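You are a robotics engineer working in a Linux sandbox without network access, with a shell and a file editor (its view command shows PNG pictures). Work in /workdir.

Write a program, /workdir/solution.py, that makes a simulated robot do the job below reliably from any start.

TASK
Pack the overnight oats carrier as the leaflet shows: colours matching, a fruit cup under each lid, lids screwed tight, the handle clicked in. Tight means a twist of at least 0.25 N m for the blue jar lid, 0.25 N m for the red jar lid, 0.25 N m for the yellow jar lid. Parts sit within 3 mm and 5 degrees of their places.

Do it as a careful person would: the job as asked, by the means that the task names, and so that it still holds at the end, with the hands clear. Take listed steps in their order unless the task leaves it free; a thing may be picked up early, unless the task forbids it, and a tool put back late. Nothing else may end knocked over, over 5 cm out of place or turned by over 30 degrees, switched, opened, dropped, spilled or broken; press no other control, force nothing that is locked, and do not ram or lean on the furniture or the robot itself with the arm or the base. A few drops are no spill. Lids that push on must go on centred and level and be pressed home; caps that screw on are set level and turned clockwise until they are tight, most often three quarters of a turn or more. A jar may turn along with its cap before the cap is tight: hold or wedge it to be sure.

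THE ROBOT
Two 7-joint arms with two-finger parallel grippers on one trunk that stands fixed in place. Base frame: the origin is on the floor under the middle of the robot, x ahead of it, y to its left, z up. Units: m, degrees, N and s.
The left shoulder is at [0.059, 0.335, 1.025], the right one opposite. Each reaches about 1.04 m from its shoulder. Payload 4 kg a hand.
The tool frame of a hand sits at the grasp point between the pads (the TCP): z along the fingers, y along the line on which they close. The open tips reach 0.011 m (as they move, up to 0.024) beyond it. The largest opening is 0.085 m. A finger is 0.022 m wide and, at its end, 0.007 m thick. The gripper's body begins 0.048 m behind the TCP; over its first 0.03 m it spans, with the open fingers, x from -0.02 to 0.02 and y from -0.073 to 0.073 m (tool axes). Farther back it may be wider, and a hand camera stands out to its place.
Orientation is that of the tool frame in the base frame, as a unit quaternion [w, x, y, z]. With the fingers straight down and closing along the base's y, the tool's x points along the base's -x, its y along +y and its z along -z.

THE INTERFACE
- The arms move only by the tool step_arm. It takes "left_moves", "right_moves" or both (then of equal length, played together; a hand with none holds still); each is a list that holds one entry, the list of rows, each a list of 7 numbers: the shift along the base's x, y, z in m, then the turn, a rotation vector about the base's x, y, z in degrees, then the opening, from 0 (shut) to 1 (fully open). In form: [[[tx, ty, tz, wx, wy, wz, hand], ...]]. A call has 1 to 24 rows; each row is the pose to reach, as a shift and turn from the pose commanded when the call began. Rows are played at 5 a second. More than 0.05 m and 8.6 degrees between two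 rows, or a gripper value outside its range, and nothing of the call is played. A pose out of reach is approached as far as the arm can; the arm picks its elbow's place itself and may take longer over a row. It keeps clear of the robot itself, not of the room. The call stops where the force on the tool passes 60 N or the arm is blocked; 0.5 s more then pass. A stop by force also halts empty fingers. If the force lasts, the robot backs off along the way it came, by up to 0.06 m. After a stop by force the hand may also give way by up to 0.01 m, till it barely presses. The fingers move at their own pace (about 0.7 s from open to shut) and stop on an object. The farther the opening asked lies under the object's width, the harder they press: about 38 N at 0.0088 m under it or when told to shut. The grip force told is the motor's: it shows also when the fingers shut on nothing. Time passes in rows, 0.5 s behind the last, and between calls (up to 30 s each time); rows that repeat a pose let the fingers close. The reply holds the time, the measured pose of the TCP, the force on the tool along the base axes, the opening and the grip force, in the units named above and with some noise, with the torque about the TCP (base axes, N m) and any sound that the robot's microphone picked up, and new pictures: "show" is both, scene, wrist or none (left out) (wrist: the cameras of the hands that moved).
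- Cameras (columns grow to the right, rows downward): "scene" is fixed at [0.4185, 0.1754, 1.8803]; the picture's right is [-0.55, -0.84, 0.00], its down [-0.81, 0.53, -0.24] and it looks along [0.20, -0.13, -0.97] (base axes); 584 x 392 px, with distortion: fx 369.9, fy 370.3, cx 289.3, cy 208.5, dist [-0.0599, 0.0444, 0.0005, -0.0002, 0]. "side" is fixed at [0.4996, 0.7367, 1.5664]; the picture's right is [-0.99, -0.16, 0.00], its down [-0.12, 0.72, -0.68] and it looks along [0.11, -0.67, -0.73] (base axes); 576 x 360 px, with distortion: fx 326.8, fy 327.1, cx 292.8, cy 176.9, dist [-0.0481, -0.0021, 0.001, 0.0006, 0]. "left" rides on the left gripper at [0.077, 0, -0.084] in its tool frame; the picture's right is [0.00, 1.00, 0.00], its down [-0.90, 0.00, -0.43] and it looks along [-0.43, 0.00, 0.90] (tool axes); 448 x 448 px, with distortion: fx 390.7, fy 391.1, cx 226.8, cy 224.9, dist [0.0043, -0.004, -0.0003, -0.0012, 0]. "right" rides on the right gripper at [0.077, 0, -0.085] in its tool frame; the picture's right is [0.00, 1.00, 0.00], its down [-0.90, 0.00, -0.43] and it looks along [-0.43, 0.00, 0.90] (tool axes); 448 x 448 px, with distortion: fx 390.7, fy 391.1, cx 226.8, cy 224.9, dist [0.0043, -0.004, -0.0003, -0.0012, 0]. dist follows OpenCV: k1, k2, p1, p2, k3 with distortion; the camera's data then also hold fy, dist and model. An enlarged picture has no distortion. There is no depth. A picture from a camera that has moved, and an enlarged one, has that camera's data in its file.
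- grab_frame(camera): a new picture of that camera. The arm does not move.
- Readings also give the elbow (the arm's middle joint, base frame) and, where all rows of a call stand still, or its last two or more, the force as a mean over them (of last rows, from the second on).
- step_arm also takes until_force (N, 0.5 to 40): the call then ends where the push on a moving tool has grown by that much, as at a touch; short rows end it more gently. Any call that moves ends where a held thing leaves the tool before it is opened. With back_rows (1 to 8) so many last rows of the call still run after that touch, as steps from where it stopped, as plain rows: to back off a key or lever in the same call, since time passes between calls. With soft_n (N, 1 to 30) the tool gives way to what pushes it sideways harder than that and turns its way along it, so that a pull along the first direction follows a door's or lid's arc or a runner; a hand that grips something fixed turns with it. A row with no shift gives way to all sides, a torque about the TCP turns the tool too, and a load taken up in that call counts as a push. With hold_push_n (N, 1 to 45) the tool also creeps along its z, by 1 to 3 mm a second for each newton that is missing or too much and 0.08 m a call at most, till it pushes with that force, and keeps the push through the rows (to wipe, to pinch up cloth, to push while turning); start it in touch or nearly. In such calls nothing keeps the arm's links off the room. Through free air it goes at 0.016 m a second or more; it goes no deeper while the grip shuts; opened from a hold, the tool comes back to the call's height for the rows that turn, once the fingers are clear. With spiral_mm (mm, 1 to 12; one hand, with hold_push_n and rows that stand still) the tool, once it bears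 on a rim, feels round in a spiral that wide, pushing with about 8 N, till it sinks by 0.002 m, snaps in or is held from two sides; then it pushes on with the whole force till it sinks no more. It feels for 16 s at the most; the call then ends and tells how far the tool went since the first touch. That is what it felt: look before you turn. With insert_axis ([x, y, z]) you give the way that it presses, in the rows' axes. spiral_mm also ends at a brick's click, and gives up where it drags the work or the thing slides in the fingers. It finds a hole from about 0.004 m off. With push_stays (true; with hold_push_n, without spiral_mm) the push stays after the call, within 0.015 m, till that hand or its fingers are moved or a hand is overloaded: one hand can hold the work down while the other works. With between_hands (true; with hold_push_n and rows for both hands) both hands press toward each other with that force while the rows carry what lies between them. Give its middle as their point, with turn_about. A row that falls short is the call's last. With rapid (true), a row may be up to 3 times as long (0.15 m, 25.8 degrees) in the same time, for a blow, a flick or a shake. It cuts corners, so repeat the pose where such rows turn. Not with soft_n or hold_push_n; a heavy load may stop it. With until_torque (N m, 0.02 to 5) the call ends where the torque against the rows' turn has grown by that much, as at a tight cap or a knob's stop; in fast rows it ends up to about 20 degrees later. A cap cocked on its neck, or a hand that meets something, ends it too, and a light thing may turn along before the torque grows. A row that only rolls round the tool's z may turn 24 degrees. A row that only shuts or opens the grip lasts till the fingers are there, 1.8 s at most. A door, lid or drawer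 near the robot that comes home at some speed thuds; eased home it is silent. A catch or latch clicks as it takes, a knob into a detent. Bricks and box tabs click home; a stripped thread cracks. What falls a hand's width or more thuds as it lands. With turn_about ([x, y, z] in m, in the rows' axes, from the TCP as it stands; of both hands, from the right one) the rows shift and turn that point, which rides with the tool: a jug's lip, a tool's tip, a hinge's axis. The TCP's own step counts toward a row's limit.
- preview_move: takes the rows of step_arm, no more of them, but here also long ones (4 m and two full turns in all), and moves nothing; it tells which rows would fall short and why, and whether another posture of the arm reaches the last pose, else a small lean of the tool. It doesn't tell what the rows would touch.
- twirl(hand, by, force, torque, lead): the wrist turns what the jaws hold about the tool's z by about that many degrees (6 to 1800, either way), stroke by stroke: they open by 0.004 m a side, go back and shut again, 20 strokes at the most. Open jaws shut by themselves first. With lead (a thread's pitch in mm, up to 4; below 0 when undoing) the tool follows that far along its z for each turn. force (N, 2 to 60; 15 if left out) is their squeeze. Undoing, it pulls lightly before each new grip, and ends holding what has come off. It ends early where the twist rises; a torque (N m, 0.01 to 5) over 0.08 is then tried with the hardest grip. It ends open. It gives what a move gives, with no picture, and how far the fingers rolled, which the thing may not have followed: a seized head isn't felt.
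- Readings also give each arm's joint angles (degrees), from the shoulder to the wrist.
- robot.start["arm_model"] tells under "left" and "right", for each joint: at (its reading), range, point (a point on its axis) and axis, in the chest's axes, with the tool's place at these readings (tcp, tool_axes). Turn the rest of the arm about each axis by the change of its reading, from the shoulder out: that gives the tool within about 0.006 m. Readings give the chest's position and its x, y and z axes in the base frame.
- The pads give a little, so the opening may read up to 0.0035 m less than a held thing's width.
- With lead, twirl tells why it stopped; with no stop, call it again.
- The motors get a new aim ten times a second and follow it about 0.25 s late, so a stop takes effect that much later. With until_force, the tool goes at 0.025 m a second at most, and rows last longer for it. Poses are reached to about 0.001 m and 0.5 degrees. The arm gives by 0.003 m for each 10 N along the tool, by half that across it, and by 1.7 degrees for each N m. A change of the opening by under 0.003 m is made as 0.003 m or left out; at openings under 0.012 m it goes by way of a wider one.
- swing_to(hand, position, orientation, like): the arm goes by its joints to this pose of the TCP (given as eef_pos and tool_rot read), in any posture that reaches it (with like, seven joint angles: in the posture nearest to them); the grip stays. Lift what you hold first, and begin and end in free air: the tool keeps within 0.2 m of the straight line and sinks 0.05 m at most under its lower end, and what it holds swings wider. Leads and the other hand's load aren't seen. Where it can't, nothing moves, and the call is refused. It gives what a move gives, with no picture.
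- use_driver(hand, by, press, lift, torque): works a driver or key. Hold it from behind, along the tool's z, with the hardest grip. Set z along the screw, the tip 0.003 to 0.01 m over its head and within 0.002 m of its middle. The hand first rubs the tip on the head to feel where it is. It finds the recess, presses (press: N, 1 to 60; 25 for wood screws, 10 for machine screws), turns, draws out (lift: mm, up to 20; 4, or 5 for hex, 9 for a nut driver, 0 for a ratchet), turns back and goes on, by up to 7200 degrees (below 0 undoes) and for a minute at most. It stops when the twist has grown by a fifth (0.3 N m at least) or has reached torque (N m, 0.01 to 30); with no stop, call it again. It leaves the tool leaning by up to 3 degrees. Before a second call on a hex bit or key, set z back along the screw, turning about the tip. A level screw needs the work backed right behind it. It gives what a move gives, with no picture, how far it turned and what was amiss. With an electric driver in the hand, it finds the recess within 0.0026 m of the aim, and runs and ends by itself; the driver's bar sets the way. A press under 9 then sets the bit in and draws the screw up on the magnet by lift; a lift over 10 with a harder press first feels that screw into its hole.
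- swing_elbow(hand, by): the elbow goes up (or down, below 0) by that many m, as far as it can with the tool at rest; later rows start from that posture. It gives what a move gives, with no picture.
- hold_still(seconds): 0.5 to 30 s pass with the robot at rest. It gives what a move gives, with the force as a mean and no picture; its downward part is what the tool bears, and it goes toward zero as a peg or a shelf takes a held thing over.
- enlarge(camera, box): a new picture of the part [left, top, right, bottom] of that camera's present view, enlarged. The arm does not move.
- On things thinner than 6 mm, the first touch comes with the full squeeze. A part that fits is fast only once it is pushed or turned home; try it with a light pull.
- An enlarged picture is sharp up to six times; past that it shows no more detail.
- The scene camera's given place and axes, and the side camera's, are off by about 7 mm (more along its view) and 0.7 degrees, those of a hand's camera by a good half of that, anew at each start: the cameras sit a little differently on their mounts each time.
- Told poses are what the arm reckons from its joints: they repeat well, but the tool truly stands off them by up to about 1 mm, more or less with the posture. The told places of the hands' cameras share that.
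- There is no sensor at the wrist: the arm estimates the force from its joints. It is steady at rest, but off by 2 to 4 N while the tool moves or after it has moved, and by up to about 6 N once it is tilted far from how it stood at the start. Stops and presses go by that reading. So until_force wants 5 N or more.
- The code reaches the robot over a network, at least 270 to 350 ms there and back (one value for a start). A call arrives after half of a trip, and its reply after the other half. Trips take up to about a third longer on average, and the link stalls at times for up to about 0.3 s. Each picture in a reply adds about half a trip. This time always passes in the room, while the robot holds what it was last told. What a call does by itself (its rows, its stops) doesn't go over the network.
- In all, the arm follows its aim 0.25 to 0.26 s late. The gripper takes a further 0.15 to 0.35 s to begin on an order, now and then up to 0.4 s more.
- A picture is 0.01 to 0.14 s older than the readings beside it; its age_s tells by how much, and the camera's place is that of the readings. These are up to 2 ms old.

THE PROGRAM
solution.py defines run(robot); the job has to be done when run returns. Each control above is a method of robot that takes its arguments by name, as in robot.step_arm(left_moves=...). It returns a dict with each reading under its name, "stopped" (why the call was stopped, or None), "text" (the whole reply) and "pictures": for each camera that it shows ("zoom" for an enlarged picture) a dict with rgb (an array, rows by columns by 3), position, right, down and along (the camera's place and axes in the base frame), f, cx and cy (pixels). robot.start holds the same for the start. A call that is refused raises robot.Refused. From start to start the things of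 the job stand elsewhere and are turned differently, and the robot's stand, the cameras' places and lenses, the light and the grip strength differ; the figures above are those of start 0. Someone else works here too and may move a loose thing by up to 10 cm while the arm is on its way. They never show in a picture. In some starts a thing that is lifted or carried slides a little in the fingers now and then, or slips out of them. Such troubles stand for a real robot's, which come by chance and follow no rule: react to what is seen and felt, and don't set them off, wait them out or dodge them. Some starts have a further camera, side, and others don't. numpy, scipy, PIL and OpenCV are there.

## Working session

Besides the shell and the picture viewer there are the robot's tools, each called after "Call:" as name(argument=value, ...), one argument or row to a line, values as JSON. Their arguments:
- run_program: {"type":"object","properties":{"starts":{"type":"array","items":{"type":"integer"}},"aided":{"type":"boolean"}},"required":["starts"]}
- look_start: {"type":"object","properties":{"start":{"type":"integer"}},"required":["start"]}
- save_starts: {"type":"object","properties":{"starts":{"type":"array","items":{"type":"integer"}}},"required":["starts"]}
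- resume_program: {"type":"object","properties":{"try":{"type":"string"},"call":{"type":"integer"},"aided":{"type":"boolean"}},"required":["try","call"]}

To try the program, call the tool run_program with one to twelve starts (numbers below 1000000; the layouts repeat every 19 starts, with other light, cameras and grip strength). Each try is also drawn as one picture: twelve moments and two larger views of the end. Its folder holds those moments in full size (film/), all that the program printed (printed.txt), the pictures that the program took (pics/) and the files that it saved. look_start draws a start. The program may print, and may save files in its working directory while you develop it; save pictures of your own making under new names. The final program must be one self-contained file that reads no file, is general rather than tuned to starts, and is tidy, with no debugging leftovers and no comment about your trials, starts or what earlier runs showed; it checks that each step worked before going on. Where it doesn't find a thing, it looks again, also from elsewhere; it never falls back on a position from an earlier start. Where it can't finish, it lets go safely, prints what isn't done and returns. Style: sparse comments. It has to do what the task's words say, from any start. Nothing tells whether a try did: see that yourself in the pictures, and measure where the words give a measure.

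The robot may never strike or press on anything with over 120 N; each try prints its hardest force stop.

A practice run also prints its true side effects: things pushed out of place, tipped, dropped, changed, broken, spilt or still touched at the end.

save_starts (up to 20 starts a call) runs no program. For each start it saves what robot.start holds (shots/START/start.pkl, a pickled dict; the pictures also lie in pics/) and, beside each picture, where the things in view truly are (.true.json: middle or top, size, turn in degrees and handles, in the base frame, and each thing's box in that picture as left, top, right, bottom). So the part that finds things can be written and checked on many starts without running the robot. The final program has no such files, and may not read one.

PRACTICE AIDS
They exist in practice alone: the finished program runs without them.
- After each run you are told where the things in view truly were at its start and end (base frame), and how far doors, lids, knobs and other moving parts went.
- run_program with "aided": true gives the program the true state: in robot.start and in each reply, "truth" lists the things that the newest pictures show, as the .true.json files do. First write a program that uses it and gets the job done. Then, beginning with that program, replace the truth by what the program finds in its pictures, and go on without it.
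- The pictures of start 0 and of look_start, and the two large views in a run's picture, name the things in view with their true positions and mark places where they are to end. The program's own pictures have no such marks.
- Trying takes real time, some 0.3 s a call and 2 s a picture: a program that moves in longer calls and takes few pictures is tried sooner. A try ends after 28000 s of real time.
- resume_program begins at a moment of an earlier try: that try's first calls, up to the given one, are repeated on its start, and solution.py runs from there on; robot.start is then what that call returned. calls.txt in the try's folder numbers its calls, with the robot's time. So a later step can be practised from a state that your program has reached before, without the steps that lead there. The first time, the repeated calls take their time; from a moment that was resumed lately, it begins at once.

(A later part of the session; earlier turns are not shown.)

Call:
run_program(
  starts=[1001,1002,1003,1004,1005,1006,1007,1008,1009,1010,1011,1012],
  aided=false,
)

```text
start 1001: the program ran to its end; ended at 1445 s after 614 calls; force stops 0; side effects: none; picture: runs/021_start1001/film.png
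truly, at the start (base frame, m): blue oats jar middle [0.632, 0.379, 0.789], turned -7.0 degrees; blueberry cup middle [0.801, 0.233, 0.767], turned -54.0 degrees; blue picnic spoon middle [0.715, -0.2, 0.806], turned -90.0 degrees; red oats jar middle [0.609, 0.46, 0.789], turned -85.0 degrees; raspberry cup middle [0.727, 0.322, 0.767], turned -160.0 degrees; red picnic spoon middle [0.715, -0.255, 0.806], turned -90.0 degrees; yellow oats jar middle [0.642, 0.239, 0.789], turned -20.0 degrees; banana cup middle [0.713, 0.4, 0.767], turned 73.0 degrees; yellow picnic spoon middle [0.715, -0.145, 0.806], turned -90.0 degrees; ice pack middle [0.699, -0.397, 0.769], turned -177.0 degrees; ice pack middle [0.813, 0.412, 0.783], turned -54.0 degrees; blue jar lid middle [0.775, -0.326, 0.768], turned 0.0 degrees; red jar lid middle [0.627, -0.216, 0.768], turned -120.0 degrees; yellow jar lid middle [0.784, -0.221, 0.768], turned 4.0 degrees; carry handle middle [0.8, 0.05, 0.826], turned -90.0 degrees; jar carrier middle [0.661, 0.05, 0.771], turned -90.0 degrees
truly, at the end (base frame, m): blue oats jar middle [0.642, 0.132, 0.795], turned 90.0 degrees; blueberry cup middle [0.642, 0.132, 0.829], turned -103.0 degrees; blue picnic spoon middle [0.689, 0.131, 0.812], turned -90.0 degrees; red oats jar middle [0.641, 0.053, 0.795], turned 90.0 degrees; raspberry cup middle [0.642, 0.054, 0.829], turned 47.0 degrees; red picnic spoon middle [0.688, 0.053, 0.812], turned -90.0 degrees; yellow oats jar middle [0.641, -0.025, 0.795], turned 180.0 degrees; banana cup middle [0.641, -0.024, 0.829], turned -81.0 degrees; yellow picnic spoon middle [0.688, -0.025, 0.812], turned -90.0 degrees; ice pack middle [0.719, 0.006, 0.789], turned -90.0 degrees; ice pack middle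 [0.719, 0.101, 0.789], turned -90.0 degrees; blue jar lid middle [0.642, 0.132, 0.83], turned -52.0 degrees; red jar lid middle [0.641, 0.053, 0.83], turned 23.0 degrees; yellow jar lid middle [0.641, -0.025, 0.83], turned -72.0 degrees; carry handle middle [0.665, 0.053, 0.833], turned -90.0 degrees
yellow jar: the left arm was stopped: stopped in row 9 (left hand): the held thing left the tool; the commanded pose is now the measured one
red jar: it does not go in
red jar: it does not go in
red jar: it could not be lined up
red jar: it could not be lined up
blue lid: it is not in the hand
The carrier is packed.

start 1002: the program ran to its end; ended at 1224 s after 488 calls; force stops 0; side effects: none; picture: runs/021_start1002/film.png
truly, at the start (base frame, m): blue oats jar middle [0.643, 0.237, 0.789], turned -92.0 degrees; blueberry cup middle [0.731, 0.134, 0.767], turned -135.0 degrees; blue picnic spoon middle [0.715, -0.3, 0.806], turned -90.0 degrees; red oats jar middle [0.509, 0.383, 0.765], turned 172.0 degrees; raspberry cup middle [0.71, 0.23, 0.767], turned -90.0 degrees; red picnic spoon middle [0.715, -0.355, 0.806], turned -90.0 degrees; yellow oats jar middle [0.62, 0.161, 0.789], turned -2.0 degrees; banana cup middle [0.71, 0.31, 0.767], turned -90.0 degrees; ice pack middle [0.762, -0.343, 0.783], turned 93.0 degrees; ice pack middle [0.868, 0.27, 0.749], turned 133.0 degrees; blue jar lid middle [0.811, -0.436, 0.768], turned 141.0 degrees; red jar lid middle [0.562, -0.34, 0.763], turned -131.0 degrees; yellow jar lid middle [0.834, -0.288, 0.764], turned -169.0 degrees; carry handle middle [0.8, -0.05, 0.826], turned -90.0 degrees
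truly, at the end (base frame, m): blue oats jar middle [0.639, 0.028, 0.795], turned -1.0 degrees; blueberry cup middle [0.639, 0.028, 0.829], turned -139.0 degrees; blue picnic spoon middle [0.685, 0.027, 0.812], turned -91.0 degrees; red oats jar middle [0.638, -0.05, 0.795], turned -90.0 degrees; raspberry cup middle [0.638, -0.05, 0.829], turned -130.0 degrees; red picnic spoon middle [0.685, -0.05, 0.812], turned -91.0 degrees; yellow oats jar middle [0.638, -0.127, 0.795], turned -90.0 degrees; banana cup middle [0.638, -0.127, 0.829], turned -91.0 degrees; yellow picnic spoon middle [0.684, -0.128, 0.812], turned -91.0 degrees; ice pack middle [0.715, -0.098, 0.789], turned 90.0 degrees; ice pack middle [0.716, -0.003, 0.789], turned -90.0 degrees; blue jar lid middle [0.639, 0.028, 0.83], turned 13.0 degrees; red jar lid middle [0.638, -0.05, 0.83], turned -50.0 degrees; yellow jar lid middle [0.638, -0.127, 0.83], turned 128.0 degrees; carry handle middle [0.662, -0.05, 0.833], turned -91.0 degrees
truly, parts that move: cutlery drawer slides from 0 (shut) to 340 (open) mm: 0 at the start, 0 to 0 on the way, 0 at the end
The carrier is packed.

start 1003: the program ran to its end; ended at 1680 s after 585 calls; force stops 0; side effects: none; picture: runs/021_start1003/film.png
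truly, at the start (base frame, m): blue oats jar middle [0.625, 0.34, 0.789], turned -90.0 degrees; blueberry cup middle [0.835, 0.286, 0.76], turned 152.0 degrees; blue picnic spoon middle [0.715, -0.2, 0.806], turned -90.0 degrees; red oats jar middle [0.545, 0.528, 0.765], turned 70.0 degrees; raspberry cup middle [0.71, 0.33, 0.767], turned -90.0 degrees; red picnic spoon middle [0.715, -0.255, 0.806], turned -90.0 degrees; yellow oats jar middle [0.599, 0.251, 0.789], turned 43.0 degrees; banana cup middle [0.707, 0.446, 0.767], turned -174.0 degrees; yellow picnic spoon middle [0.715, -0.145, 0.806], turned -90.0 degrees; ice pack middle [0.774, -0.326, 0.783], turned 59.0 degrees; ice pack middle [0.809, 0.414, 0.783], turned -93.0 degrees; blue jar lid middle [0.812, -0.199, 0.768], turned 48.0 degrees; red jar lid middle [0.614, -0.361, 0.768], turned -56.0 degrees; yellow jar lid middle [0.602, -0.24, 0.768], turned 76.0 degrees; carry handle middle [0.8, 0.05, 0.826], turned -90.0 degrees; jar carrier middle [0.661, 0.05, 0.771], turned -90.0 degrees
truly, at the end (base frame, m): blue oats jar middle [0.64, 0.127, 0.795], turned -1.0 degrees; blueberry cup middle [0.64, 0.127, 0.829], turned 85.0 degrees; blue picnic spoon middle [0.688, 0.127, 0.812], turned -91.0 degrees; red oats jar middle [0.639, 0.049, 0.795], turned 179.0 degrees; raspberry cup middle [0.64, 0.049, 0.829], turned 118.0 degrees; red picnic spoon middle [0.686, 0.048, 0.812], turned -91.0 degrees; yellow oats jar middle [0.638, -0.028, 0.795], turned 89.0 degrees; banana cup middle [0.638, -0.028, 0.829], turned 18.0 degrees; yellow picnic spoon middle [0.685, -0.03, 0.812], turned -91.0 degrees; ice pack middle [0.715, 0.0, 0.789], turned 89.0 degrees; ice pack middle [0.717, 0.096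, 0.789], turned -91.0 degrees; blue jar lid middle [0.64, 0.127, 0.83], turned 166.0 degrees; red jar lid middle [0.639, 0.049, 0.83], turned 92.0 degrees; yellow jar lid middle [0.638, -0.028, 0.83], turned 105.0 degrees; carry handle middle [0.809, 0.133, 0.827], turned -94.0 degrees
truly, parts that move: cutlery drawer slides from 0 (shut) to 340 (open) mm: 0 at the start, 0 to 0 on the way, 0 at the end
red cup: it is not in the hand
handle: it is not seen in its seat
handle: it is not in the hand
handle: the carrier had moved
handle: there is no free way
handle: the left arm was stopped: fell short
handle: the left arm was stopped: fell short
handle: the left arm was stopped: fell short
handle: the left arm was stopped: fell short
handle: the left arm was stopped: fell short
Stopped: the handle could not be packed
Not done: handle

start 1004: the program ran to its end; ended at 1142 s after 437 calls; force stops 0; side effects: none; picture: runs/021_start1004/film.png
truly, at the start (base frame, m): blue oats jar middle [0.508, 0.305, 0.765], turned 95.0 degrees; blueberry cup middle [0.771, 0.242, 0.767], turned -50.0 degrees; blue picnic spoon middle [0.715, -0.2, 0.806], turned -90.0 degrees; red oats jar middle [0.782, 0.34, 0.789], turned 130.0 degrees; raspberry cup middle [0.71, 0.33, 0.767], turned -90.0 degrees; red picnic spoon middle [0.715, -0.255, 0.806], turned -90.0 degrees; yellow oats jar middle [0.666, 0.251, 0.789], turned 1.0 degrees; banana cup middle [0.71, 0.41, 0.767], turned -90.0 degrees; yellow picnic spoon middle [0.715, -0.145, 0.806], turned -90.0 degrees; ice pack middle [0.595, -0.397, 0.779], turned 103.0 degrees; ice pack middle [0.652, 0.33, 0.783], turned -104.0 degrees; blue jar lid middle [0.631, -0.233, 0.768], turned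 -48.0 degrees; red jar lid middle [0.778, -0.291, 0.768], turned -109.0 degrees; yellow jar lid middle [0.625, -0.149, 0.768], turned 88.0 degrees; carry handle middle [0.8, 0.05, 0.826], turned -90.0 degrees; jar carrier middle [0.661, 0.05, 0.771], turned -90.0 degrees
truly, at the end (base frame, m): blue oats jar middle [0.64, 0.13, 0.795], turned -91.0 degrees; blueberry cup middle [0.64, 0.13, 0.829], turned -71.0 degrees; blue picnic spoon middle [0.687, 0.128, 0.812], turned -91.0 degrees; red oats jar middle [0.639, 0.052, 0.795], turned -1.0 degrees; raspberry cup middle [0.639, 0.052, 0.829], turned -75.0 degrees; red picnic spoon middle [0.685, 0.051, 0.812], turned -91.0 degrees; yellow oats jar middle [0.637, -0.026, 0.795], turned 89.0 degrees; banana cup middle [0.638, -0.026, 0.829], turned -121.0 degrees; yellow picnic spoon middle [0.684, -0.027, 0.812], turned -91.0 degrees; ice pack middle [0.715, 0.002, 0.789], turned 89.0 degrees; ice pack middle [0.717, 0.098, 0.789], turned -91.0 degrees; blue jar lid middle [0.64, 0.13, 0.83], turned 73.0 degrees; red jar lid middle [0.639, 0.052, 0.83], turned 72.0 degrees; yellow jar lid middle [0.637, -0.026, 0.83], turned 109.0 degrees; carry handle middle [0.663, 0.051, 0.833], turned -91.0 degrees
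The carrier is packed.

start 1005: the program ran to its end; ended at 1191 s after 450 calls; force stops 0; side effects: none; picture: runs/021_start1005/film.png
truly, at the start (base frame, m): blue oats jar middle [0.707, 0.49, 0.765], turned 114.0 degrees; blueberry cup middle [0.746, 0.19, 0.767], turned 8.0 degrees; blue picnic spoon middle [0.715, -0.25, 0.806], turned -90.0 degrees; red oats jar middle [0.603, 0.297, 0.789], turned -41.0 degrees; raspberry cup middle [0.71, 0.28, 0.767], turned -90.0 degrees; red picnic spoon middle [0.715, -0.305, 0.806], turned -90.0 degrees; yellow oats jar middle [0.63, 0.191, 0.789], turned -80.0 degrees; banana cup middle [0.71, 0.36, 0.767], turned -90.0 degrees; yellow picnic spoon middle [0.715, -0.195, 0.806], turned -90.0 degrees; ice pack middle [0.732, -0.364, 0.783], turned 135.0 degrees; ice pack middle [0.809, 0.318, 0.783], turned -105.0 degrees; blue jar lid middle [0.61, -0.447, 0.763], turned -169.0 degrees; red jar lid middle [0.781, -0.257, 0.768], turned 134.0 degrees; yellow jar lid middle [0.594, -0.28, 0.768], turned 60.0 degrees; carry handle middle [0.8, 0.0, 0.826], turned -90.0 degrees; jar carrier middle [0.661, 0.0, 0.771], turned -90.0 degrees
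truly, at the end (base frame, m): blue oats jar middle [0.651, 0.074, 0.795], turned -92.0 degrees; blueberry cup middle [0.651, 0.073, 0.829], turned 14.0 degrees; blue picnic spoon middle [0.699, 0.072, 0.812], turned -92.0 degrees; red oats jar middle [0.65, -0.004, 0.795], turned -1.0 degrees; raspberry cup middle [0.65, -0.005, 0.829], turned -127.0 degrees; red picnic spoon middle [0.697, -0.006, 0.812], turned -92.0 degrees; yellow oats jar middle [0.648, -0.082, 0.795], turned -2.0 degrees; banana cup middle [0.648, -0.083, 0.829], turned -137.0 degrees; yellow picnic spoon middle [0.695, -0.084, 0.812], turned -92.0 degrees; ice pack middle [0.726, -0.055, 0.789], turned 89.0 degrees; ice pack middle [0.729, 0.041, 0.789], turned -92.0 degrees; blue jar lid middle [0.651, 0.074, 0.83], turned 81.0 degrees; red jar lid middle [0.65, -0.004, 0.83], turned 49.0 degrees; yellow jar lid middle [0.648, -0.082, 0.83], turned 78.0 degrees; carry handle middle [0.674, -0.005, 0.833], turned -92.0 degrees
The carrier is packed.

start 1006: the program ran to its end; ended at 820 s after 303 calls; force stops 0; side effects: none; picture: runs/021_start1006/film.png
truly, at the start (base frame, m): blue oats jar middle [0.637, 0.394, 0.789], turned -93.0 degrees; blueberry cup middle [0.736, 0.295, 0.767], turned -39.0 degrees; blue picnic spoon middle [0.715, -0.15, 0.806], turned -90.0 degrees; red oats jar middle [0.614, 0.522, 0.789], turned 0.0 degrees; raspberry cup middle [0.71, 0.38, 0.767], turned -90.0 degrees; red picnic spoon middle [0.715, -0.205, 0.806], turned -90.0 degrees; yellow oats jar middle [0.625, 0.3, 0.789], turned -90.0 degrees; banana cup middle [0.739, 0.484, 0.767], turned -57.0 degrees; yellow picnic spoon middle [0.715, -0.095, 0.806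], turned -90.0 degrees; ice pack middle [0.62, -0.173, 0.783], turned -61.0 degrees; ice pack middle [0.594, 0.47, 0.783], turned -176.0 degrees; blue jar lid middle [0.599, -0.295, 0.768], turned 30.0 degrees; red jar lid middle [0.785, -0.122, 0.768], turned -151.0 degrees; yellow jar lid middle [0.771, -0.289, 0.768], turned 81.0 degrees; carry handle middle [0.8, 0.1, 0.826], turned -90.0 degrees; jar carrier middle [0.661, 0.1, 0.771], turned -90.0 degrees
truly, at the end (base frame, m): blue oats jar middle [0.64, 0.178, 0.795], turned -1.0 degrees; blueberry cup middle [0.64, 0.178, 0.829], turned -86.0 degrees; blue picnic spoon middle [0.715, -0.15, 0.806], turned -90.0 degrees; red oats jar middle [0.64, 0.1, 0.795], turned 89.0 degrees; raspberry cup middle [0.64, 0.101, 0.829], turned 119.0 degrees; red picnic spoon middle [0.715, -0.205, 0.806], turned -90.0 degrees; yellow oats jar middle [0.638, 0.022, 0.795], turned -1.0 degrees; banana cup middle [0.638, 0.022, 0.829], turned 9.0 degrees; yellow picnic spoon middle [0.715, -0.095, 0.806], turned -90.0 degrees; ice pack middle [0.62, -0.173, 0.783], turned -61.0 degrees; ice pack middle [0.594, 0.47, 0.783], turned -176.0 degrees; blue jar lid middle [0.64, 0.178, 0.83], turned -146.0 degrees; red jar lid middle [0.823, 0.014, 0.769], turned 85.0 degrees; yellow jar lid middle [0.771, -0.289, 0.768], turned 81.0 degrees; carry handle middle [0.8, 0.1, 0.826], turned -90.0 degrees
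blue jar: the left arm was stopped: stopped in row 12 (left hand): the held thing left the tool; the commanded pose is now the measured one
red lid: the right arm was stopped: stopped in row 6 (right hand): the held thing left the tool; the commanded pose is now the measured one
red lid: no grasp reaches it
red lid: no grasp reaches it
red lid: no grasp reaches it
red lid: no grasp reaches it
red lid: no grasp reaches it
red lid: no grasp reaches it
red lid: no grasp reaches it
red lid: no grasp reaches it
Stopped: the red lid could not be packed
Not done: red lid, yellow lid, left ice pack, right ice pack, blue spoon, red spoon, yellow spoon, handle

start 1007: the program ran to its end; ended at 1216 s after 465 calls; force stops 0; side effects: none; picture: runs/021_start1007/film.png
truly, at the start (base frame, m): blue oats jar middle [0.807, 0.309, 0.789], turned 173.0 degrees; blueberry cup middle [0.811, 0.194, 0.767], turned -117.0 degrees; blue picnic spoon middle [0.715, -0.3, 0.806], turned -90.0 degrees; red oats jar middle [0.69, 0.454, 0.765], turned -105.0 degrees; raspberry cup middle [0.71, 0.23, 0.767], turned -90.0 degrees; red picnic spoon middle [0.715, -0.355, 0.806], turned -90.0 degrees; yellow oats jar middle [0.506, 0.115, 0.765], turned -170.0 degrees; banana cup middle [0.71, 0.31, 0.767], turned -90.0 degrees; yellow picnic spoon middle [0.715, -0.245, 0.806], turned -90.0 degrees; ice pack middle [0.773, -0.372, 0.783], turned -93.0 degrees; ice pack middle [0.619, 0.32, 0.783], turned 10.0 degrees; blue jar lid middle [0.763, -0.477, 0.768], turned -92.0 degrees; red jar lid middle [0.568, -0.317, 0.764], turned 73.0 degrees; yellow jar lid middle [0.671, -0.436, 0.768], turned 120.0 degrees; carry handle middle [0.8, -0.05, 0.826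], turned -90.0 degrees; jar carrier middle [0.661, -0.05, 0.771], turned -90.0 degrees
truly, at the end (base frame, m): blue oats jar middle [0.636, 0.026, 0.795], turned 180.0 degrees; blueberry cup middle [0.636, 0.026, 0.829], turned -107.0 degrees; blue picnic spoon middle [0.685, 0.026, 0.812], turned -90.0 degrees; red oats jar middle [0.638, -0.052, 0.795], turned -90.0 degrees; raspberry cup middle [0.638, -0.052, 0.829], turned -4.0 degrees; red picnic spoon middle [0.685, -0.052, 0.812], turned -91.0 degrees; yellow oats jar middle [0.637, -0.13, 0.795], turned -91.0 degrees; banana cup middle [0.637, -0.129, 0.829], turned -109.0 degrees; yellow picnic spoon middle [0.684, -0.129, 0.812], turned -90.0 degrees; ice pack middle [0.714, -0.099, 0.789], turned -90.0 degrees; ice pack middle [0.715, -0.004, 0.789], turned 90.0 degrees; blue jar lid middle [0.636, 0.026, 0.83], turned 137.0 degrees; red jar lid middle [0.638, -0.052, 0.83], turned 138.0 degrees; yellow jar lid middle [0.637, -0.13, 0.83], turned -94.0 degrees; carry handle middle [0.661, -0.052, 0.833], turned -90.0 degrees
red cup: it is not in the hand
The carrier is packed.

start 1008: the program ran to its end; ended at 1191 s after 471 calls; force stops 0; side effects: none; picture: runs/021_start1008/film.png
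truly, at the start (base frame, m): blue oats jar middle [0.625, 0.24, 0.789], turned -90.0 degrees; blueberry cup middle [0.778, 0.207, 0.767], turned -20.0 degrees; blue picnic spoon middle [0.715, -0.3, 0.806], turned -90.0 degrees; red oats jar middle [0.608, 0.449, 0.765], turned 7.0 degrees; raspberry cup middle [0.71, 0.23, 0.767], turned -90.0 degrees; red picnic spoon middle [0.715, -0.355, 0.806], turned -90.0 degrees; yellow oats jar middle [0.723, 0.447, 0.765], turned 4.0 degrees; banana cup middle [0.71, 0.31, 0.767], turned -90.0 degrees; yellow picnic spoon middle [0.715, -0.245, 0.806], turned -90.0 degrees; ice pack middle [0.756, -0.416, 0.783], turned 77.0 degrees; ice pack middle [0.639, 0.144, 0.783], turned 116.0 degrees; blue jar lid middle [0.588, -0.442, 0.768], turned -54.0 degrees; red jar lid middle [0.812, -0.296, 0.768], turned -160.0 degrees; yellow jar lid middle [0.601, -0.343, 0.768], turned -28.0 degrees; carry handle middle [0.8, -0.05, 0.826], turned -90.0 degrees; jar carrier middle [0.661, -0.05, 0.771], turned -90.0 degrees
truly, at the end (base frame, m): blue oats jar middle [0.638, 0.025, 0.795], turned 0.0 degrees; blueberry cup middle [0.637, 0.025, 0.829], turned -20.0 degrees; blue picnic spoon middle [0.684, 0.024, 0.812], turned -91.0 degrees; red oats jar middle [0.637, -0.053, 0.795], turned 180.0 degrees; raspberry cup middle [0.637, -0.053, 0.829], turned -132.0 degrees; red picnic spoon middle [0.684, -0.053, 0.812], turned -90.0 degrees; yellow oats jar middle [0.637, -0.131, 0.795], turned -90.0 degrees; banana cup middle [0.636, -0.131, 0.829], turned 129.0 degrees; yellow picnic spoon middle [0.684, -0.131, 0.812], turned -90.0 degrees; ice pack middle [0.714, -0.101, 0.789], turned 90.0 degrees; ice pack middle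 [0.715, -0.005, 0.789], turned 90.0 degrees; blue jar lid middle [0.638, 0.025, 0.83], turned 124.0 degrees; red jar lid middle [0.637, -0.053, 0.83], turned 51.0 degrees; yellow jar lid middle [0.637, -0.131, 0.83], turned 153.0 degrees; carry handle middle [0.661, -0.053, 0.833], turned -90.0 degrees
truly, parts that move: cutlery drawer slides from 0 (shut) to 340 (open) mm: 0 at the start, 0 to 0 on the way, 0 at the end
yellow jar: it has moved
The carrier is packed.

start 1009: the program ran to its end; ended at 1218 s after 482 calls; force stops 0; side effects: none; picture: runs/021_start1009/film.png
truly, at the start (base frame, m): blue oats jar middle [0.513, 0.285, 0.765], turned -175.0 degrees; blueberry cup middle [0.807, 0.174, 0.767], turned -69.0 degrees; blue picnic spoon middle [0.715, -0.25, 0.806], turned -90.0 degrees; red oats jar middle [0.621, 0.4, 0.789], turned 119.0 degrees; raspberry cup middle [0.71, 0.28, 0.767], turned -90.0 degrees; red picnic spoon middle [0.715, -0.305, 0.806], turned -90.0 degrees; yellow oats jar middle [0.638, 0.2, 0.789], turned 159.0 degrees; banana cup middle [0.71, 0.36, 0.767], turned -90.0 degrees; yellow picnic spoon middle [0.715, -0.195, 0.806], turned -90.0 degrees; ice pack middle [0.775, -0.267, 0.783], turned 177.0 degrees; ice pack middle [0.696, 0.481, 0.749], turned -178.0 degrees; blue jar lid middle [0.609, -0.409, 0.768], turned 135.0 degrees; red jar lid middle [0.751, -0.376, 0.768], turned 120.0 degrees; yellow jar lid middle [0.625, -0.29, 0.768], turned -90.0 degrees; carry handle middle [0.8, 0.0, 0.826], turned -90.0 degrees; jar carrier middle [0.661, 0.0, 0.771], turned -90.0 degrees
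truly, at the end (base frame, m): blue oats jar middle [0.645, 0.076, 0.795], turned -1.0 degrees; blueberry cup middle [0.645, 0.076, 0.829], turned -119.0 degrees; blue picnic spoon middle [0.692, 0.075, 0.812], turned -92.0 degrees; red oats jar middle [0.643, -0.002, 0.795], turned 179.0 degrees; raspberry cup middle [0.643, -0.002, 0.829], turned -127.0 degrees; red picnic spoon middle [0.691, -0.003, 0.812], turned -91.0 degrees; yellow oats jar middle [0.643, -0.08, 0.795], turned -91.0 degrees; banana cup middle [0.643, -0.08, 0.829], turned -12.0 degrees; yellow picnic spoon middle [0.69, -0.081, 0.812], turned -91.0 degrees; ice pack middle [0.72, -0.051, 0.789], turned -91.0 degrees; ice pack middle [0.722, 0.044, 0.789], turned -91.0 degrees; blue jar lid middle [0.645, 0.076, 0.83], turned -124.0 degrees; red jar lid middle [0.643, -0.002, 0.83], turned -29.0 degrees; yellow jar lid middle [0.643, -0.08, 0.83], turned 93.0 degrees; carry handle middle [0.668, -0.002, 0.833], turned -91.0 degrees
left ice pack: it has moved
The carrier is packed.

start 1010: the program ran to its end; ended at 1441 s after 608 calls; force stops 0; side effects: none; picture: runs/021_start1010/film.png
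truly, at the start (base frame, m): blue oats jar middle [0.625, 0.39, 0.789], turned -90.0 degrees; blueberry cup middle [0.812, 0.464, 0.767], turned -88.0 degrees; blue picnic spoon middle [0.715, -0.15, 0.806], turned -90.0 degrees; red oats jar middle [0.586, 0.505, 0.789], turned 118.0 degrees; raspberry cup middle [0.71, 0.38, 0.767], turned -90.0 degrees; red picnic spoon middle [0.715, -0.205, 0.806], turned -90.0 degrees; yellow oats jar middle [0.641, 0.316, 0.789], turned -69.0 degrees; banana cup middle [0.722, 0.469, 0.767], turned -63.0 degrees; yellow picnic spoon middle [0.715, -0.095, 0.806], turned -90.0 degrees; ice pack middle [0.759, -0.38, 0.749], turned 14.0 degrees; ice pack middle [0.786, 0.284, 0.783], turned 118.0 degrees; blue jar lid middle [0.606, -0.298, 0.768], turned -111.0 degrees; red jar lid middle [0.635, -0.143, 0.768], turned -25.0 degrees; yellow jar lid middle [0.807, -0.161, 0.768], turned 46.0 degrees; carry handle middle [0.8, 0.1, 0.826], turned -90.0 degrees; jar carrier middle [0.661, 0.1, 0.771], turned -90.0 degrees
truly, at the end (base frame, m): blue oats jar middle [0.632, 0.185, 0.795], turned -2.0 degrees; blueberry cup middle [0.632, 0.184, 0.829], turned -168.0 degrees; blue picnic spoon middle [0.679, 0.184, 0.812], turned -92.0 degrees; red oats jar middle [0.628, 0.108, 0.795], turned 178.0 degrees; raspberry cup middle [0.628, 0.107, 0.829], turned 13.0 degrees; red picnic spoon middle [0.676, 0.106, 0.812], turned -92.0 degrees; yellow oats jar middle [0.625, 0.03, 0.795], turned -2.0 degrees; banana cup middle [0.626, 0.03, 0.829], turned -112.0 degrees; yellow picnic spoon middle [0.674, 0.028, 0.812], turned -92.0 degrees; ice pack middle [0.704, 0.057, 0.789], turned 88.0 degrees; ice pack middle [0.708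, 0.153, 0.789], turned -92.0 degrees; blue jar lid middle [0.632, 0.185, 0.83], turned 24.0 degrees; red jar lid middle [0.628, 0.108, 0.83], turned 145.0 degrees; yellow jar lid middle [0.625, 0.03, 0.83], turned -104.0 degrees; carry handle middle [0.653, 0.107, 0.833], turned -92.0 degrees
yellow jar: it has moved
yellow jar: it does not go in
yellow jar: it does not go in
right ice pack: the right arm was stopped: stopped in row 12 (right hand): the held thing left the tool; the commanded pose is now the measured one
The carrier is packed.

start 1011: the program ran to its end; ended at 1119 s after 433 calls; force stops 0; side effects: none; picture: runs/021_start1011/film.png
truly, at the start (base frame, m): blue oats jar middle [0.612, 0.326, 0.789], turned 84.0 degrees; blueberry cup middle [0.74, 0.255, 0.767], turned 39.0 degrees; blue picnic spoon middle [0.715, -0.2, 0.806], turned -90.0 degrees; red oats jar middle [0.523, 0.507, 0.765], turned -112.0 degrees; raspberry cup middle [0.71, 0.33, 0.767], turned -90.0 degrees; red picnic spoon middle [0.715, -0.255, 0.806], turned -90.0 degrees; yellow oats jar middle [0.593, 0.238, 0.789], turned 30.0 degrees; banana cup middle [0.735, 0.423, 0.767], turned -162.0 degrees; yellow picnic spoon middle [0.715, -0.145, 0.806], turned -90.0 degrees; ice pack middle [0.637, -0.373, 0.783], turned 174.0 degrees; ice pack middle [0.816, 0.299, 0.783], turned 123.0 degrees; blue jar lid middle [0.786, -0.338, 0.768], turned -180.0 degrees; red jar lid middle [0.608, -0.218, 0.768], turned 175.0 degrees; yellow jar lid middle [0.833, -0.21, 0.764], turned 56.0 degrees; carry handle middle [0.8, 0.05, 0.826], turned -90.0 degrees; jar carrier middle [0.661, 0.05, 0.771], turned -90.0 degrees
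truly, at the end (base frame, m): blue oats jar middle [0.641, 0.127, 0.795], turned 178.0 degrees; blueberry cup middle [0.642, 0.127, 0.829], turned 24.0 degrees; blue picnic spoon middle [0.689, 0.126, 0.812], turned -92.0 degrees; red oats jar middle [0.64, 0.049, 0.795], turned -1.0 degrees; raspberry cup middle [0.64, 0.048, 0.829], turned 110.0 degrees; red picnic spoon middle [0.688, 0.048, 0.812], turned -91.0 degrees; yellow oats jar middle [0.637, -0.029, 0.795], turned 88.0 degrees; banana cup middle [0.638, -0.03, 0.829], turned -105.0 degrees; yellow picnic spoon middle [0.685, -0.029, 0.812], turned -91.0 degrees; ice pack middle [0.716, -0.001, 0.789], turned 89.0 degrees; ice pack middle [0.719, 0.095, 0.789], turned 88.0 degrees; blue jar lid middle [0.641, 0.127, 0.83], turned -55.0 degrees; red jar lid middle [0.64, 0.049, 0.83], turned -57.0 degrees; yellow jar lid middle [0.637, -0.029, 0.83], turned -84.0 degrees; carry handle middle [0.664, 0.048, 0.833], turned -91.0 degrees
truly, parts that move: cutlery drawer slides from 0 (shut) to 340 (open) mm: 0 at the start, 0 to 0 on the way, 0 at the end
The carrier is packed.

start 1012: the program ran to its end; ended at 1468 s after 568 calls; force stops 0; side effects: none; picture: runs/021_start1012/film.png
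truly, at the start (base frame, m): blue oats jar middle [0.523, 0.189, 0.765], turned -69.0 degrees; blueberry cup middle [0.777, 0.132, 0.767], turned -58.0 degrees; blue picnic spoon middle [0.715, -0.3, 0.806], turned -90.0 degrees; red oats jar middle [0.509, 0.314, 0.765], turned 16.0 degrees; raspberry cup middle [0.702, 0.241, 0.767], turned -141.0 degrees; red picnic spoon middle [0.715, -0.355, 0.806], turned -90.0 degrees; yellow oats jar middle [0.671, 0.151, 0.789], turned 124.0 degrees; banana cup middle [0.663, 0.341, 0.767], turned 74.0 degrees; yellow picnic spoon middle [0.715, -0.245, 0.806], turned -90.0 degrees; ice pack middle [0.773, -0.243, 0.783], turned 176.0 degrees; ice pack middle [0.765, 0.283, 0.783], turned -103.0 degrees; blue jar lid middle [0.572, -0.38, 0.766], turned 3.0 degrees; red jar lid middle [0.596, -0.287, 0.768], turned -139.0 degrees; yellow jar lid middle [0.766, -0.423, 0.768], turned 3.0 degrees; carry handle middle [0.8, -0.05, 0.826], turned -90.0 degrees; jar carrier middle [0.661, -0.05, 0.771], turned -90.0 degrees
truly, at the end (base frame, m): blue oats jar middle [0.639, 0.029, 0.795], turned 0.0 degrees; blueberry cup middle [0.639, 0.028, 0.829], turned -59.0 degrees; blue picnic spoon middle [0.686, 0.027, 0.812], turned -90.0 degrees; red oats jar middle [0.639, -0.05, 0.795], turned 89.0 degrees; raspberry cup middle [0.639, -0.049, 0.829], turned 171.0 degrees; red picnic spoon middle [0.685, -0.05, 0.812], turned -90.0 degrees; yellow oats jar middle [0.638, -0.127, 0.795], turned -91.0 degrees; banana cup middle [0.638, -0.127, 0.829], turned 92.0 degrees; yellow picnic spoon middle [0.685, -0.128, 0.812], turned -91.0 degrees; ice pack middle [0.715, -0.098, 0.789], turned -90.0 degrees; ice pack middle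 [0.716, -0.002, 0.789], turned -90.0 degrees; blue jar lid middle [0.639, 0.029, 0.83], turned -1.0 degrees; red jar lid middle [0.639, -0.05, 0.83], turned 24.0 degrees; yellow jar lid middle [0.638, -0.127, 0.83], turned -132.0 degrees; carry handle middle [0.662, -0.05, 0.833], turned -90.0 degrees
yellow jar: the left arm was stopped: stopped in row 6 (left hand): the held thing left the tool; the commanded pose is now the measured one
yellow jar: it has slid in the fingers
yellow jar: the left arm was stopped: stopped in row 9 (left hand): the held thing left the tool; the commanded pose is now the measured one
blue cup: it is not in the hand
yellow lid: the right arm was stopped: stopped in row 13 (right hand): the held thing left the tool; the commanded pose is now the measured one
right ice pack: it could not be lifted
handle: the right arm was stopped: stopped in row 7 (right hand): the held thing left the tool; the commanded pose is now the measured one
The carrier is packed.
```

```bash
cd /workdir && ls runs/021_start1003 runs/021_start1003/film && ls runs/021_start1003/pics | tail -50 | tr '\n' ' ' && tail -110 runs/021_start1003/calls.txt | cut -c1-170
```

```text
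runs/021_start1003:
calls.txt
film
film.png
pics
printed.txt
solution.py

runs/021_start1003/film:
00_0s.png
01_45s.png
02_120s.png
03_174s.png
04_277s.png
05_390s.png
06_610s.png
07_836s.png
08_1033s.png
09_1213s.png
10_1501s.png
11_1680s.png
568_zoom.json 568_zoom.png 570_zoom.json 570_zoom.png 572_zoom.json 572_zoom.png 574_zoom.json 574_zoom.png 576_zoom.json 576_zoom.png 580_zoom.json 580_zoom.png 582_zoom.json 582_zoom.png 585_zoom.json 585_zoom.png 589_zoom.json 589_zoom.png 593_zoom.json 593_zoom.png 596_zoom.json 596_zoom.png 601_zoom.json 601_zoom.png 604_zoom.json 604_zoom.png 607_zoom.json 607_zoom.png 611_zoom.json 611_zoom.png 615_zoom.json 615_zoom.png 620_zoom.json 620_zoom.png 622_zoom.json 622_zoom.png 623_zoom.json 623_zoom.png 624_zoom.json 624_zoom.png 627_zoom.json 627_zoom.png 630_zoom.json 630_zoom.png 633_zoom.json 633_zoom.png 635_zoom.json 635_zoom.png 638_zoom.json 638_zoom.png 476 1245.0 s step_arm
477 1249.4 s step_arm
478 1249.8 s enlarge
479 1254.7 s step_arm
480 1259.0 s step_arm
481 1259.4 s enlarge
482 1263.7 s step_arm
483 1264.1 s enlarge
484 1267.4 s step_arm
485 1267.9 s enlarge
486 1279.3 s step_arm
487 1279.7 s enlarge
488 1283.8 s step_arm
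489 1285.5 s step_arm
490 1288.5 s step_arm
491 1297.5 s enlarge
492 1311.2 s step_arm
493 1315.3 s step_arm
494 1316.6 s step_arm
495 1317.0 s enlarge
496 1319.0 s step_arm
497 1320.9 s step_arm
498 1325.0 s step_arm
499 1325.5 s enlarge
500 1328.4 s step_arm
501 1328.8 s enlarge
502 1332.4 s step_arm
503 1332.9 s enlarge
504 1341.9 s step_arm
505 1342.3 s enlarge
506 1345.8 s step_arm
507 1346.2 s enlarge
508 1350.4 s step_arm
509 1350.9 s enlarge
510 1360.9 s step_arm
511 1361.3 s enlarge
512 1364.5 s step_arm
513 1364.9 s enlarge
514 1368.4 s step_arm
515 1368.8 s enlarge
516 1378.9 s step_arm
517 1379.3 s enlarge
518 1382.7 s step_arm
519 1383.2 s enlarge
520 1386.7 s step_arm
521 1391.0 s swing_to
522 1395.0 s step_arm
523 1395.4 s enlarge
524 1402.5 s step_arm
525 1402.8 s enlarge
526 1408.4 s step_arm
527 1412.7 s step_arm
528 1413.1 s enlarge
529 1420.2 s step_arm
530 1424.1 s step_arm
531 1424.5 s enlarge
532 1428.6 s step_arm
533 1430.5 s step_arm
534 1434.3 s step_arm
535 1434.9 s enlarge
536 1436.8 s step_arm
537 1438.2 s step_arm
538 1438.6 s enlarge
539 1441.1 s step_arm
540 1442.6 s step_arm
541 1444.5 s step_arm
542 1447.2 s step_arm
543 1447.6 s enlarge
544 1452.5 s step_arm
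545 1456.8 s step_arm
546 1457.2 s enlarge
547 1461.7 s step_arm
548 1466.3 s step_arm
549 1466.7 s enlarge
550 1470.8 s step_arm
551 1472.7 s step_arm
552 1475.8 s step_arm
553 1476.4 s enlarge
554 1486.2 s step_arm
555 1491.2 s step_arm
556 1492.5 s step_arm
557 1493.0 s enlarge
558 1501.1 s step_arm
559 1505.6 s step_arm
560 1510.0 s step_arm
561 1510.4 s enlarge
562 1516.7 s step_arm
563 1517.1 s enlarge
564 1517.8 s enlarge
565 1540.3 s enlarge
566 1557.1 s step_arm
567 1562.1 s step_arm
568 1570.6 s enlarge
569 1581.7 s step_arm
570 1588.5 s enlarge
571 1599.3 s step_arm
572 1602.2 s step_arm
573 1609.5 s enlarge
574 1619.5 s step_arm
575 1626.5 s enlarge
576 1636.8 s step_arm
577 1639.8 s step_arm
578 1647.5 s enlarge
579 1658.7 s step_arm
580 1663.9 s step_arm
581 1666.9 s step_arm
582 1668.7 s step_arm
583 1670.5 s step_arm
584 1675.4 s step_arm
585 1679.5 s step_arm
```

View /workdir/runs/021_start1003/film.png

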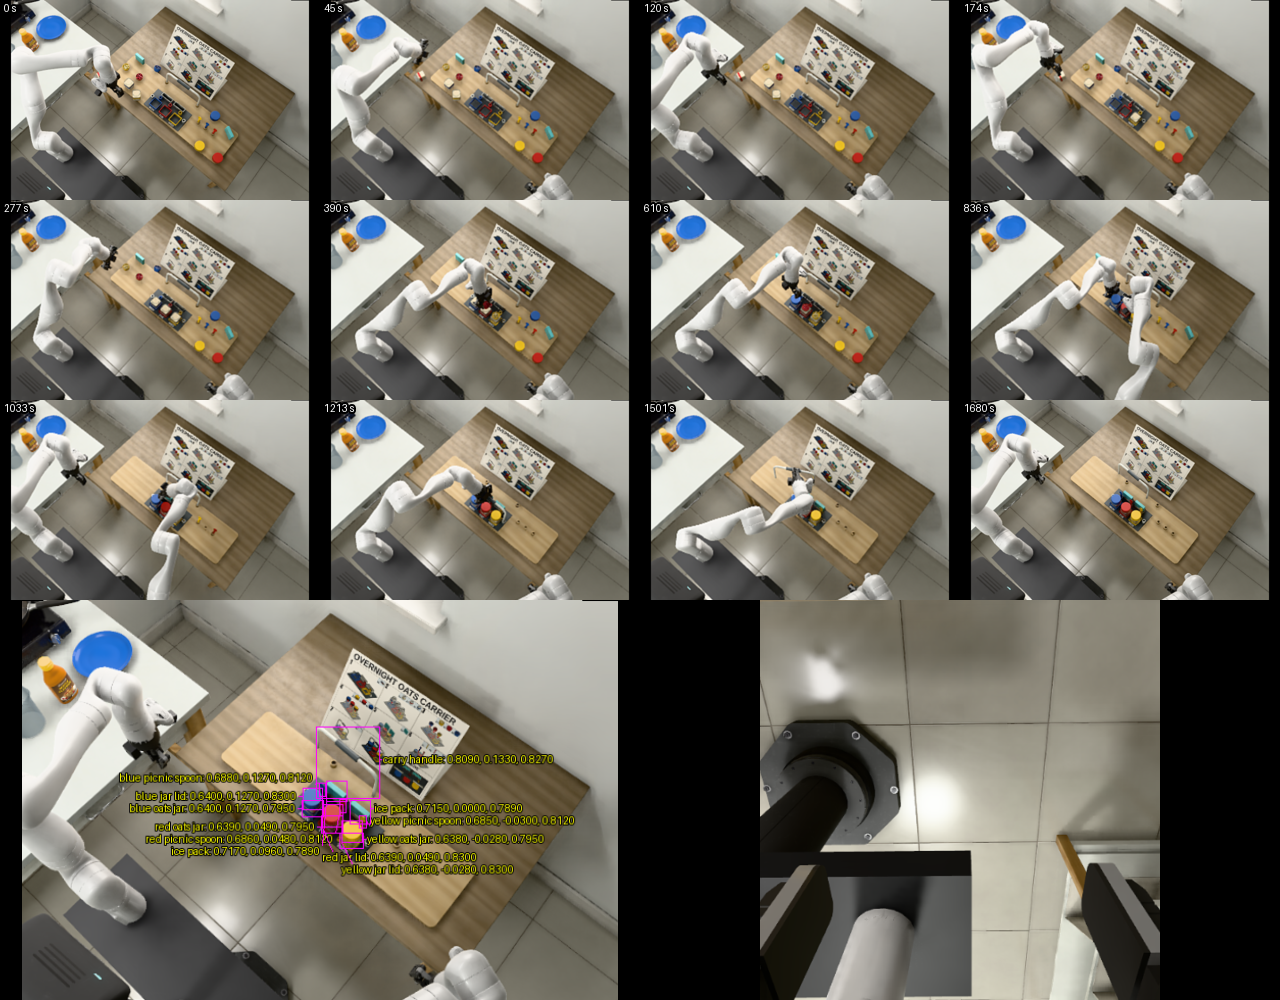

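View /workdir/runs/021_start1006/film.png

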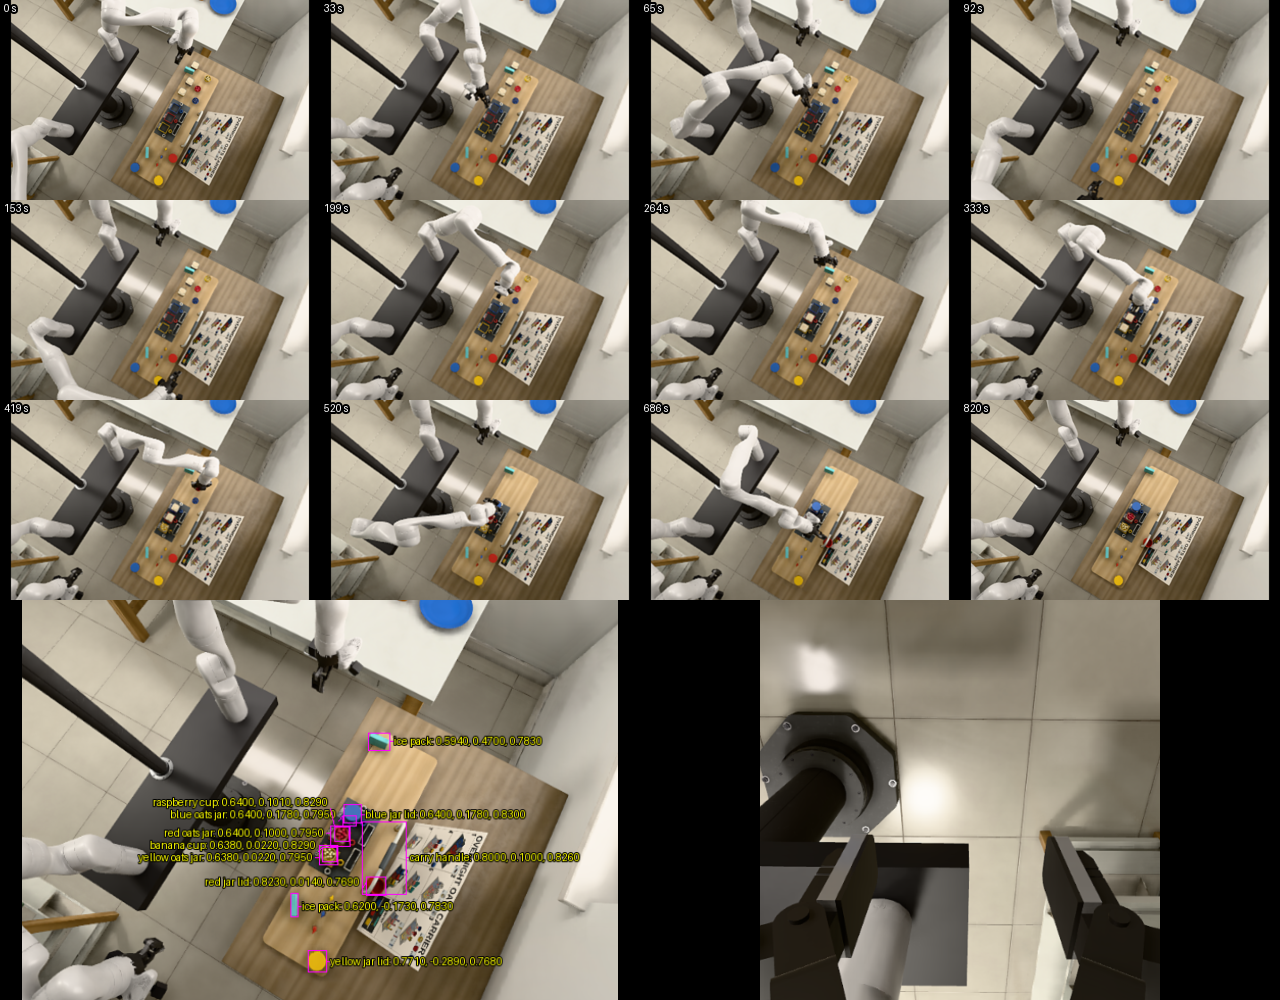

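```bash
cd /workdir && cat mont.py; ls runs/021_start1003/pics | grep png | tail -62 | tr '\n' ' '; sed -n 440,476p runs/021_start1003/calls.txt | tr '\n' ';'; cat runs/021_start1003/pics/638_zoom.json
```

```text
import sys
from PIL import Image, ImageDraw
def mont(files,out,cols=3,scale=1.0,labels=None):
    ims=[Image.open(f).convert('RGB') if isinstance(f,str) else Image.fromarray(f) for f in files]
    ims=[i.resize((int(i.width*scale),int(i.height*scale)),Image.LANCZOS) for i in ims]
    w=max(i.width for i in ims);h=max(i.height for i in ims)
    rows=(len(ims)+cols-1)//cols
    M=Image.new('RGB',(w*cols,h*rows))
    d=ImageDraw.Draw(M)
    for k,i in enumerate(ims):
        M.paste(i,((k%cols)*w,(k//cols)*h))
        l=labels[k] if labels else (files[k][-28:] if isinstance(files[k],str) else str(k))
        d.text(((k%cols)*w+2,(k//cols)*h+2),l,fill=(255,0,255))
    M.save(out)
if __name__=='__main__':
    mont(sys.argv[4:],sys.argv[1],int(sys.argv[2]),float(sys.argv[3]))
431_zoom.png 437_zoom.png 440_zoom.png 443_zoom.png 445_zoom.png 449_zoom.png 453_zoom.png 458_zoom.png 462_zoom.png 465_zoom.png 467_zoom.png 471_zoom.png 474_zoom.png 479_zoom.png 482_zoom.png 484_zoom.png 487_zoom.png 491_zoom.png 494_zoom.png 498_zoom.png 500_zoom.png 525_zoom.png 527_zoom.png 530_zoom.png 533_zoom.png 536_zoom.png 538_zoom.png 540_zoom.png 543_zoom.png 547_zoom.png 551_zoom.png 555_zoom.png 557_zoom.png 559_zoom.png 561_zoom.png 563_zoom.png 566_zoom.png 568_zoom.png 570_zoom.png 572_zoom.png 574_zoom.png 576_zoom.png 580_zoom.png 582_zoom.png 585_zoom.png 589_zoom.png 593_zoom.png 596_zoom.png 601_zoom.png 604_zoom.png 607_zoom.png 611_zoom.png 615_zoom.png 620_zoom.png 622_zoom.png 623_zoom.png 624_zoom.png 627_zoom.png 630_zoom.png 633_zoom.png 635_zoom.png 638_zoom.png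 440 1167.2 s enlarge;441 1171.2 s step_arm;442 1172.8 s step_arm;443 1174.4 s step_arm;444 1174.8 s enlarge;445 1176.3 s step_arm;446 1176.8 s enlarge;447 1181.0 s step_arm;448 1182.5 s step_arm;449 1184.9 s step_arm;450 1186.4 s step_arm;451 1188.9 s step_arm;452 1190.4 s step_arm;453 1193.0 s step_arm;454 1194.6 s step_arm;455 1196.9 s step_arm;456 1198.5 s step_arm;457 1200.9 s step_arm;458 1202.4 s step_arm;459 1205.0 s step_arm;460 1206.5 s step_arm;461 1209.0 s step_arm;462 1210.4 s step_arm;463 1213.2 s step_arm;464 1214.7 s step_arm;465 1217.4 s step_arm;466 1218.9 s step_arm;467 1223.2 s step_arm;468 1225.3 s step_arm;469 1227.3 s step_arm;470 1227.8 s enlarge;471 1230.2 s step_arm;472 1230.7 s enlarge;473 1235.5 s step_arm;474 1239.6 s step_arm;475 1240.0 s enlarge;476 1245.0 s step_arm;{"position": [0.755, -0.0068, 1.0393], "right": [-0.5353, -0.0609, -0.8425], "down": [-0.5822, 0.7492, 0.3157], "along": [0.612, 0.6595, -0.4365], "f": 390.9, "cx": 226.1, "cy": 224.6, "age_s": 0.047}
```

```bash
cd /workdir/runs/021_start1003/pics && python3 /workdir/mont.py /workdir/v/a.png 4 0.85 487_zoom.png 491_zoom.png 494_zoom.png 498_zoom.png 500_zoom.png 525_zoom.png 527_zoom.png 530_zoom.png 533_zoom.png 536_zoom.png 538_zoom.png 540_zoom.png
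```

```text
(no output)
```

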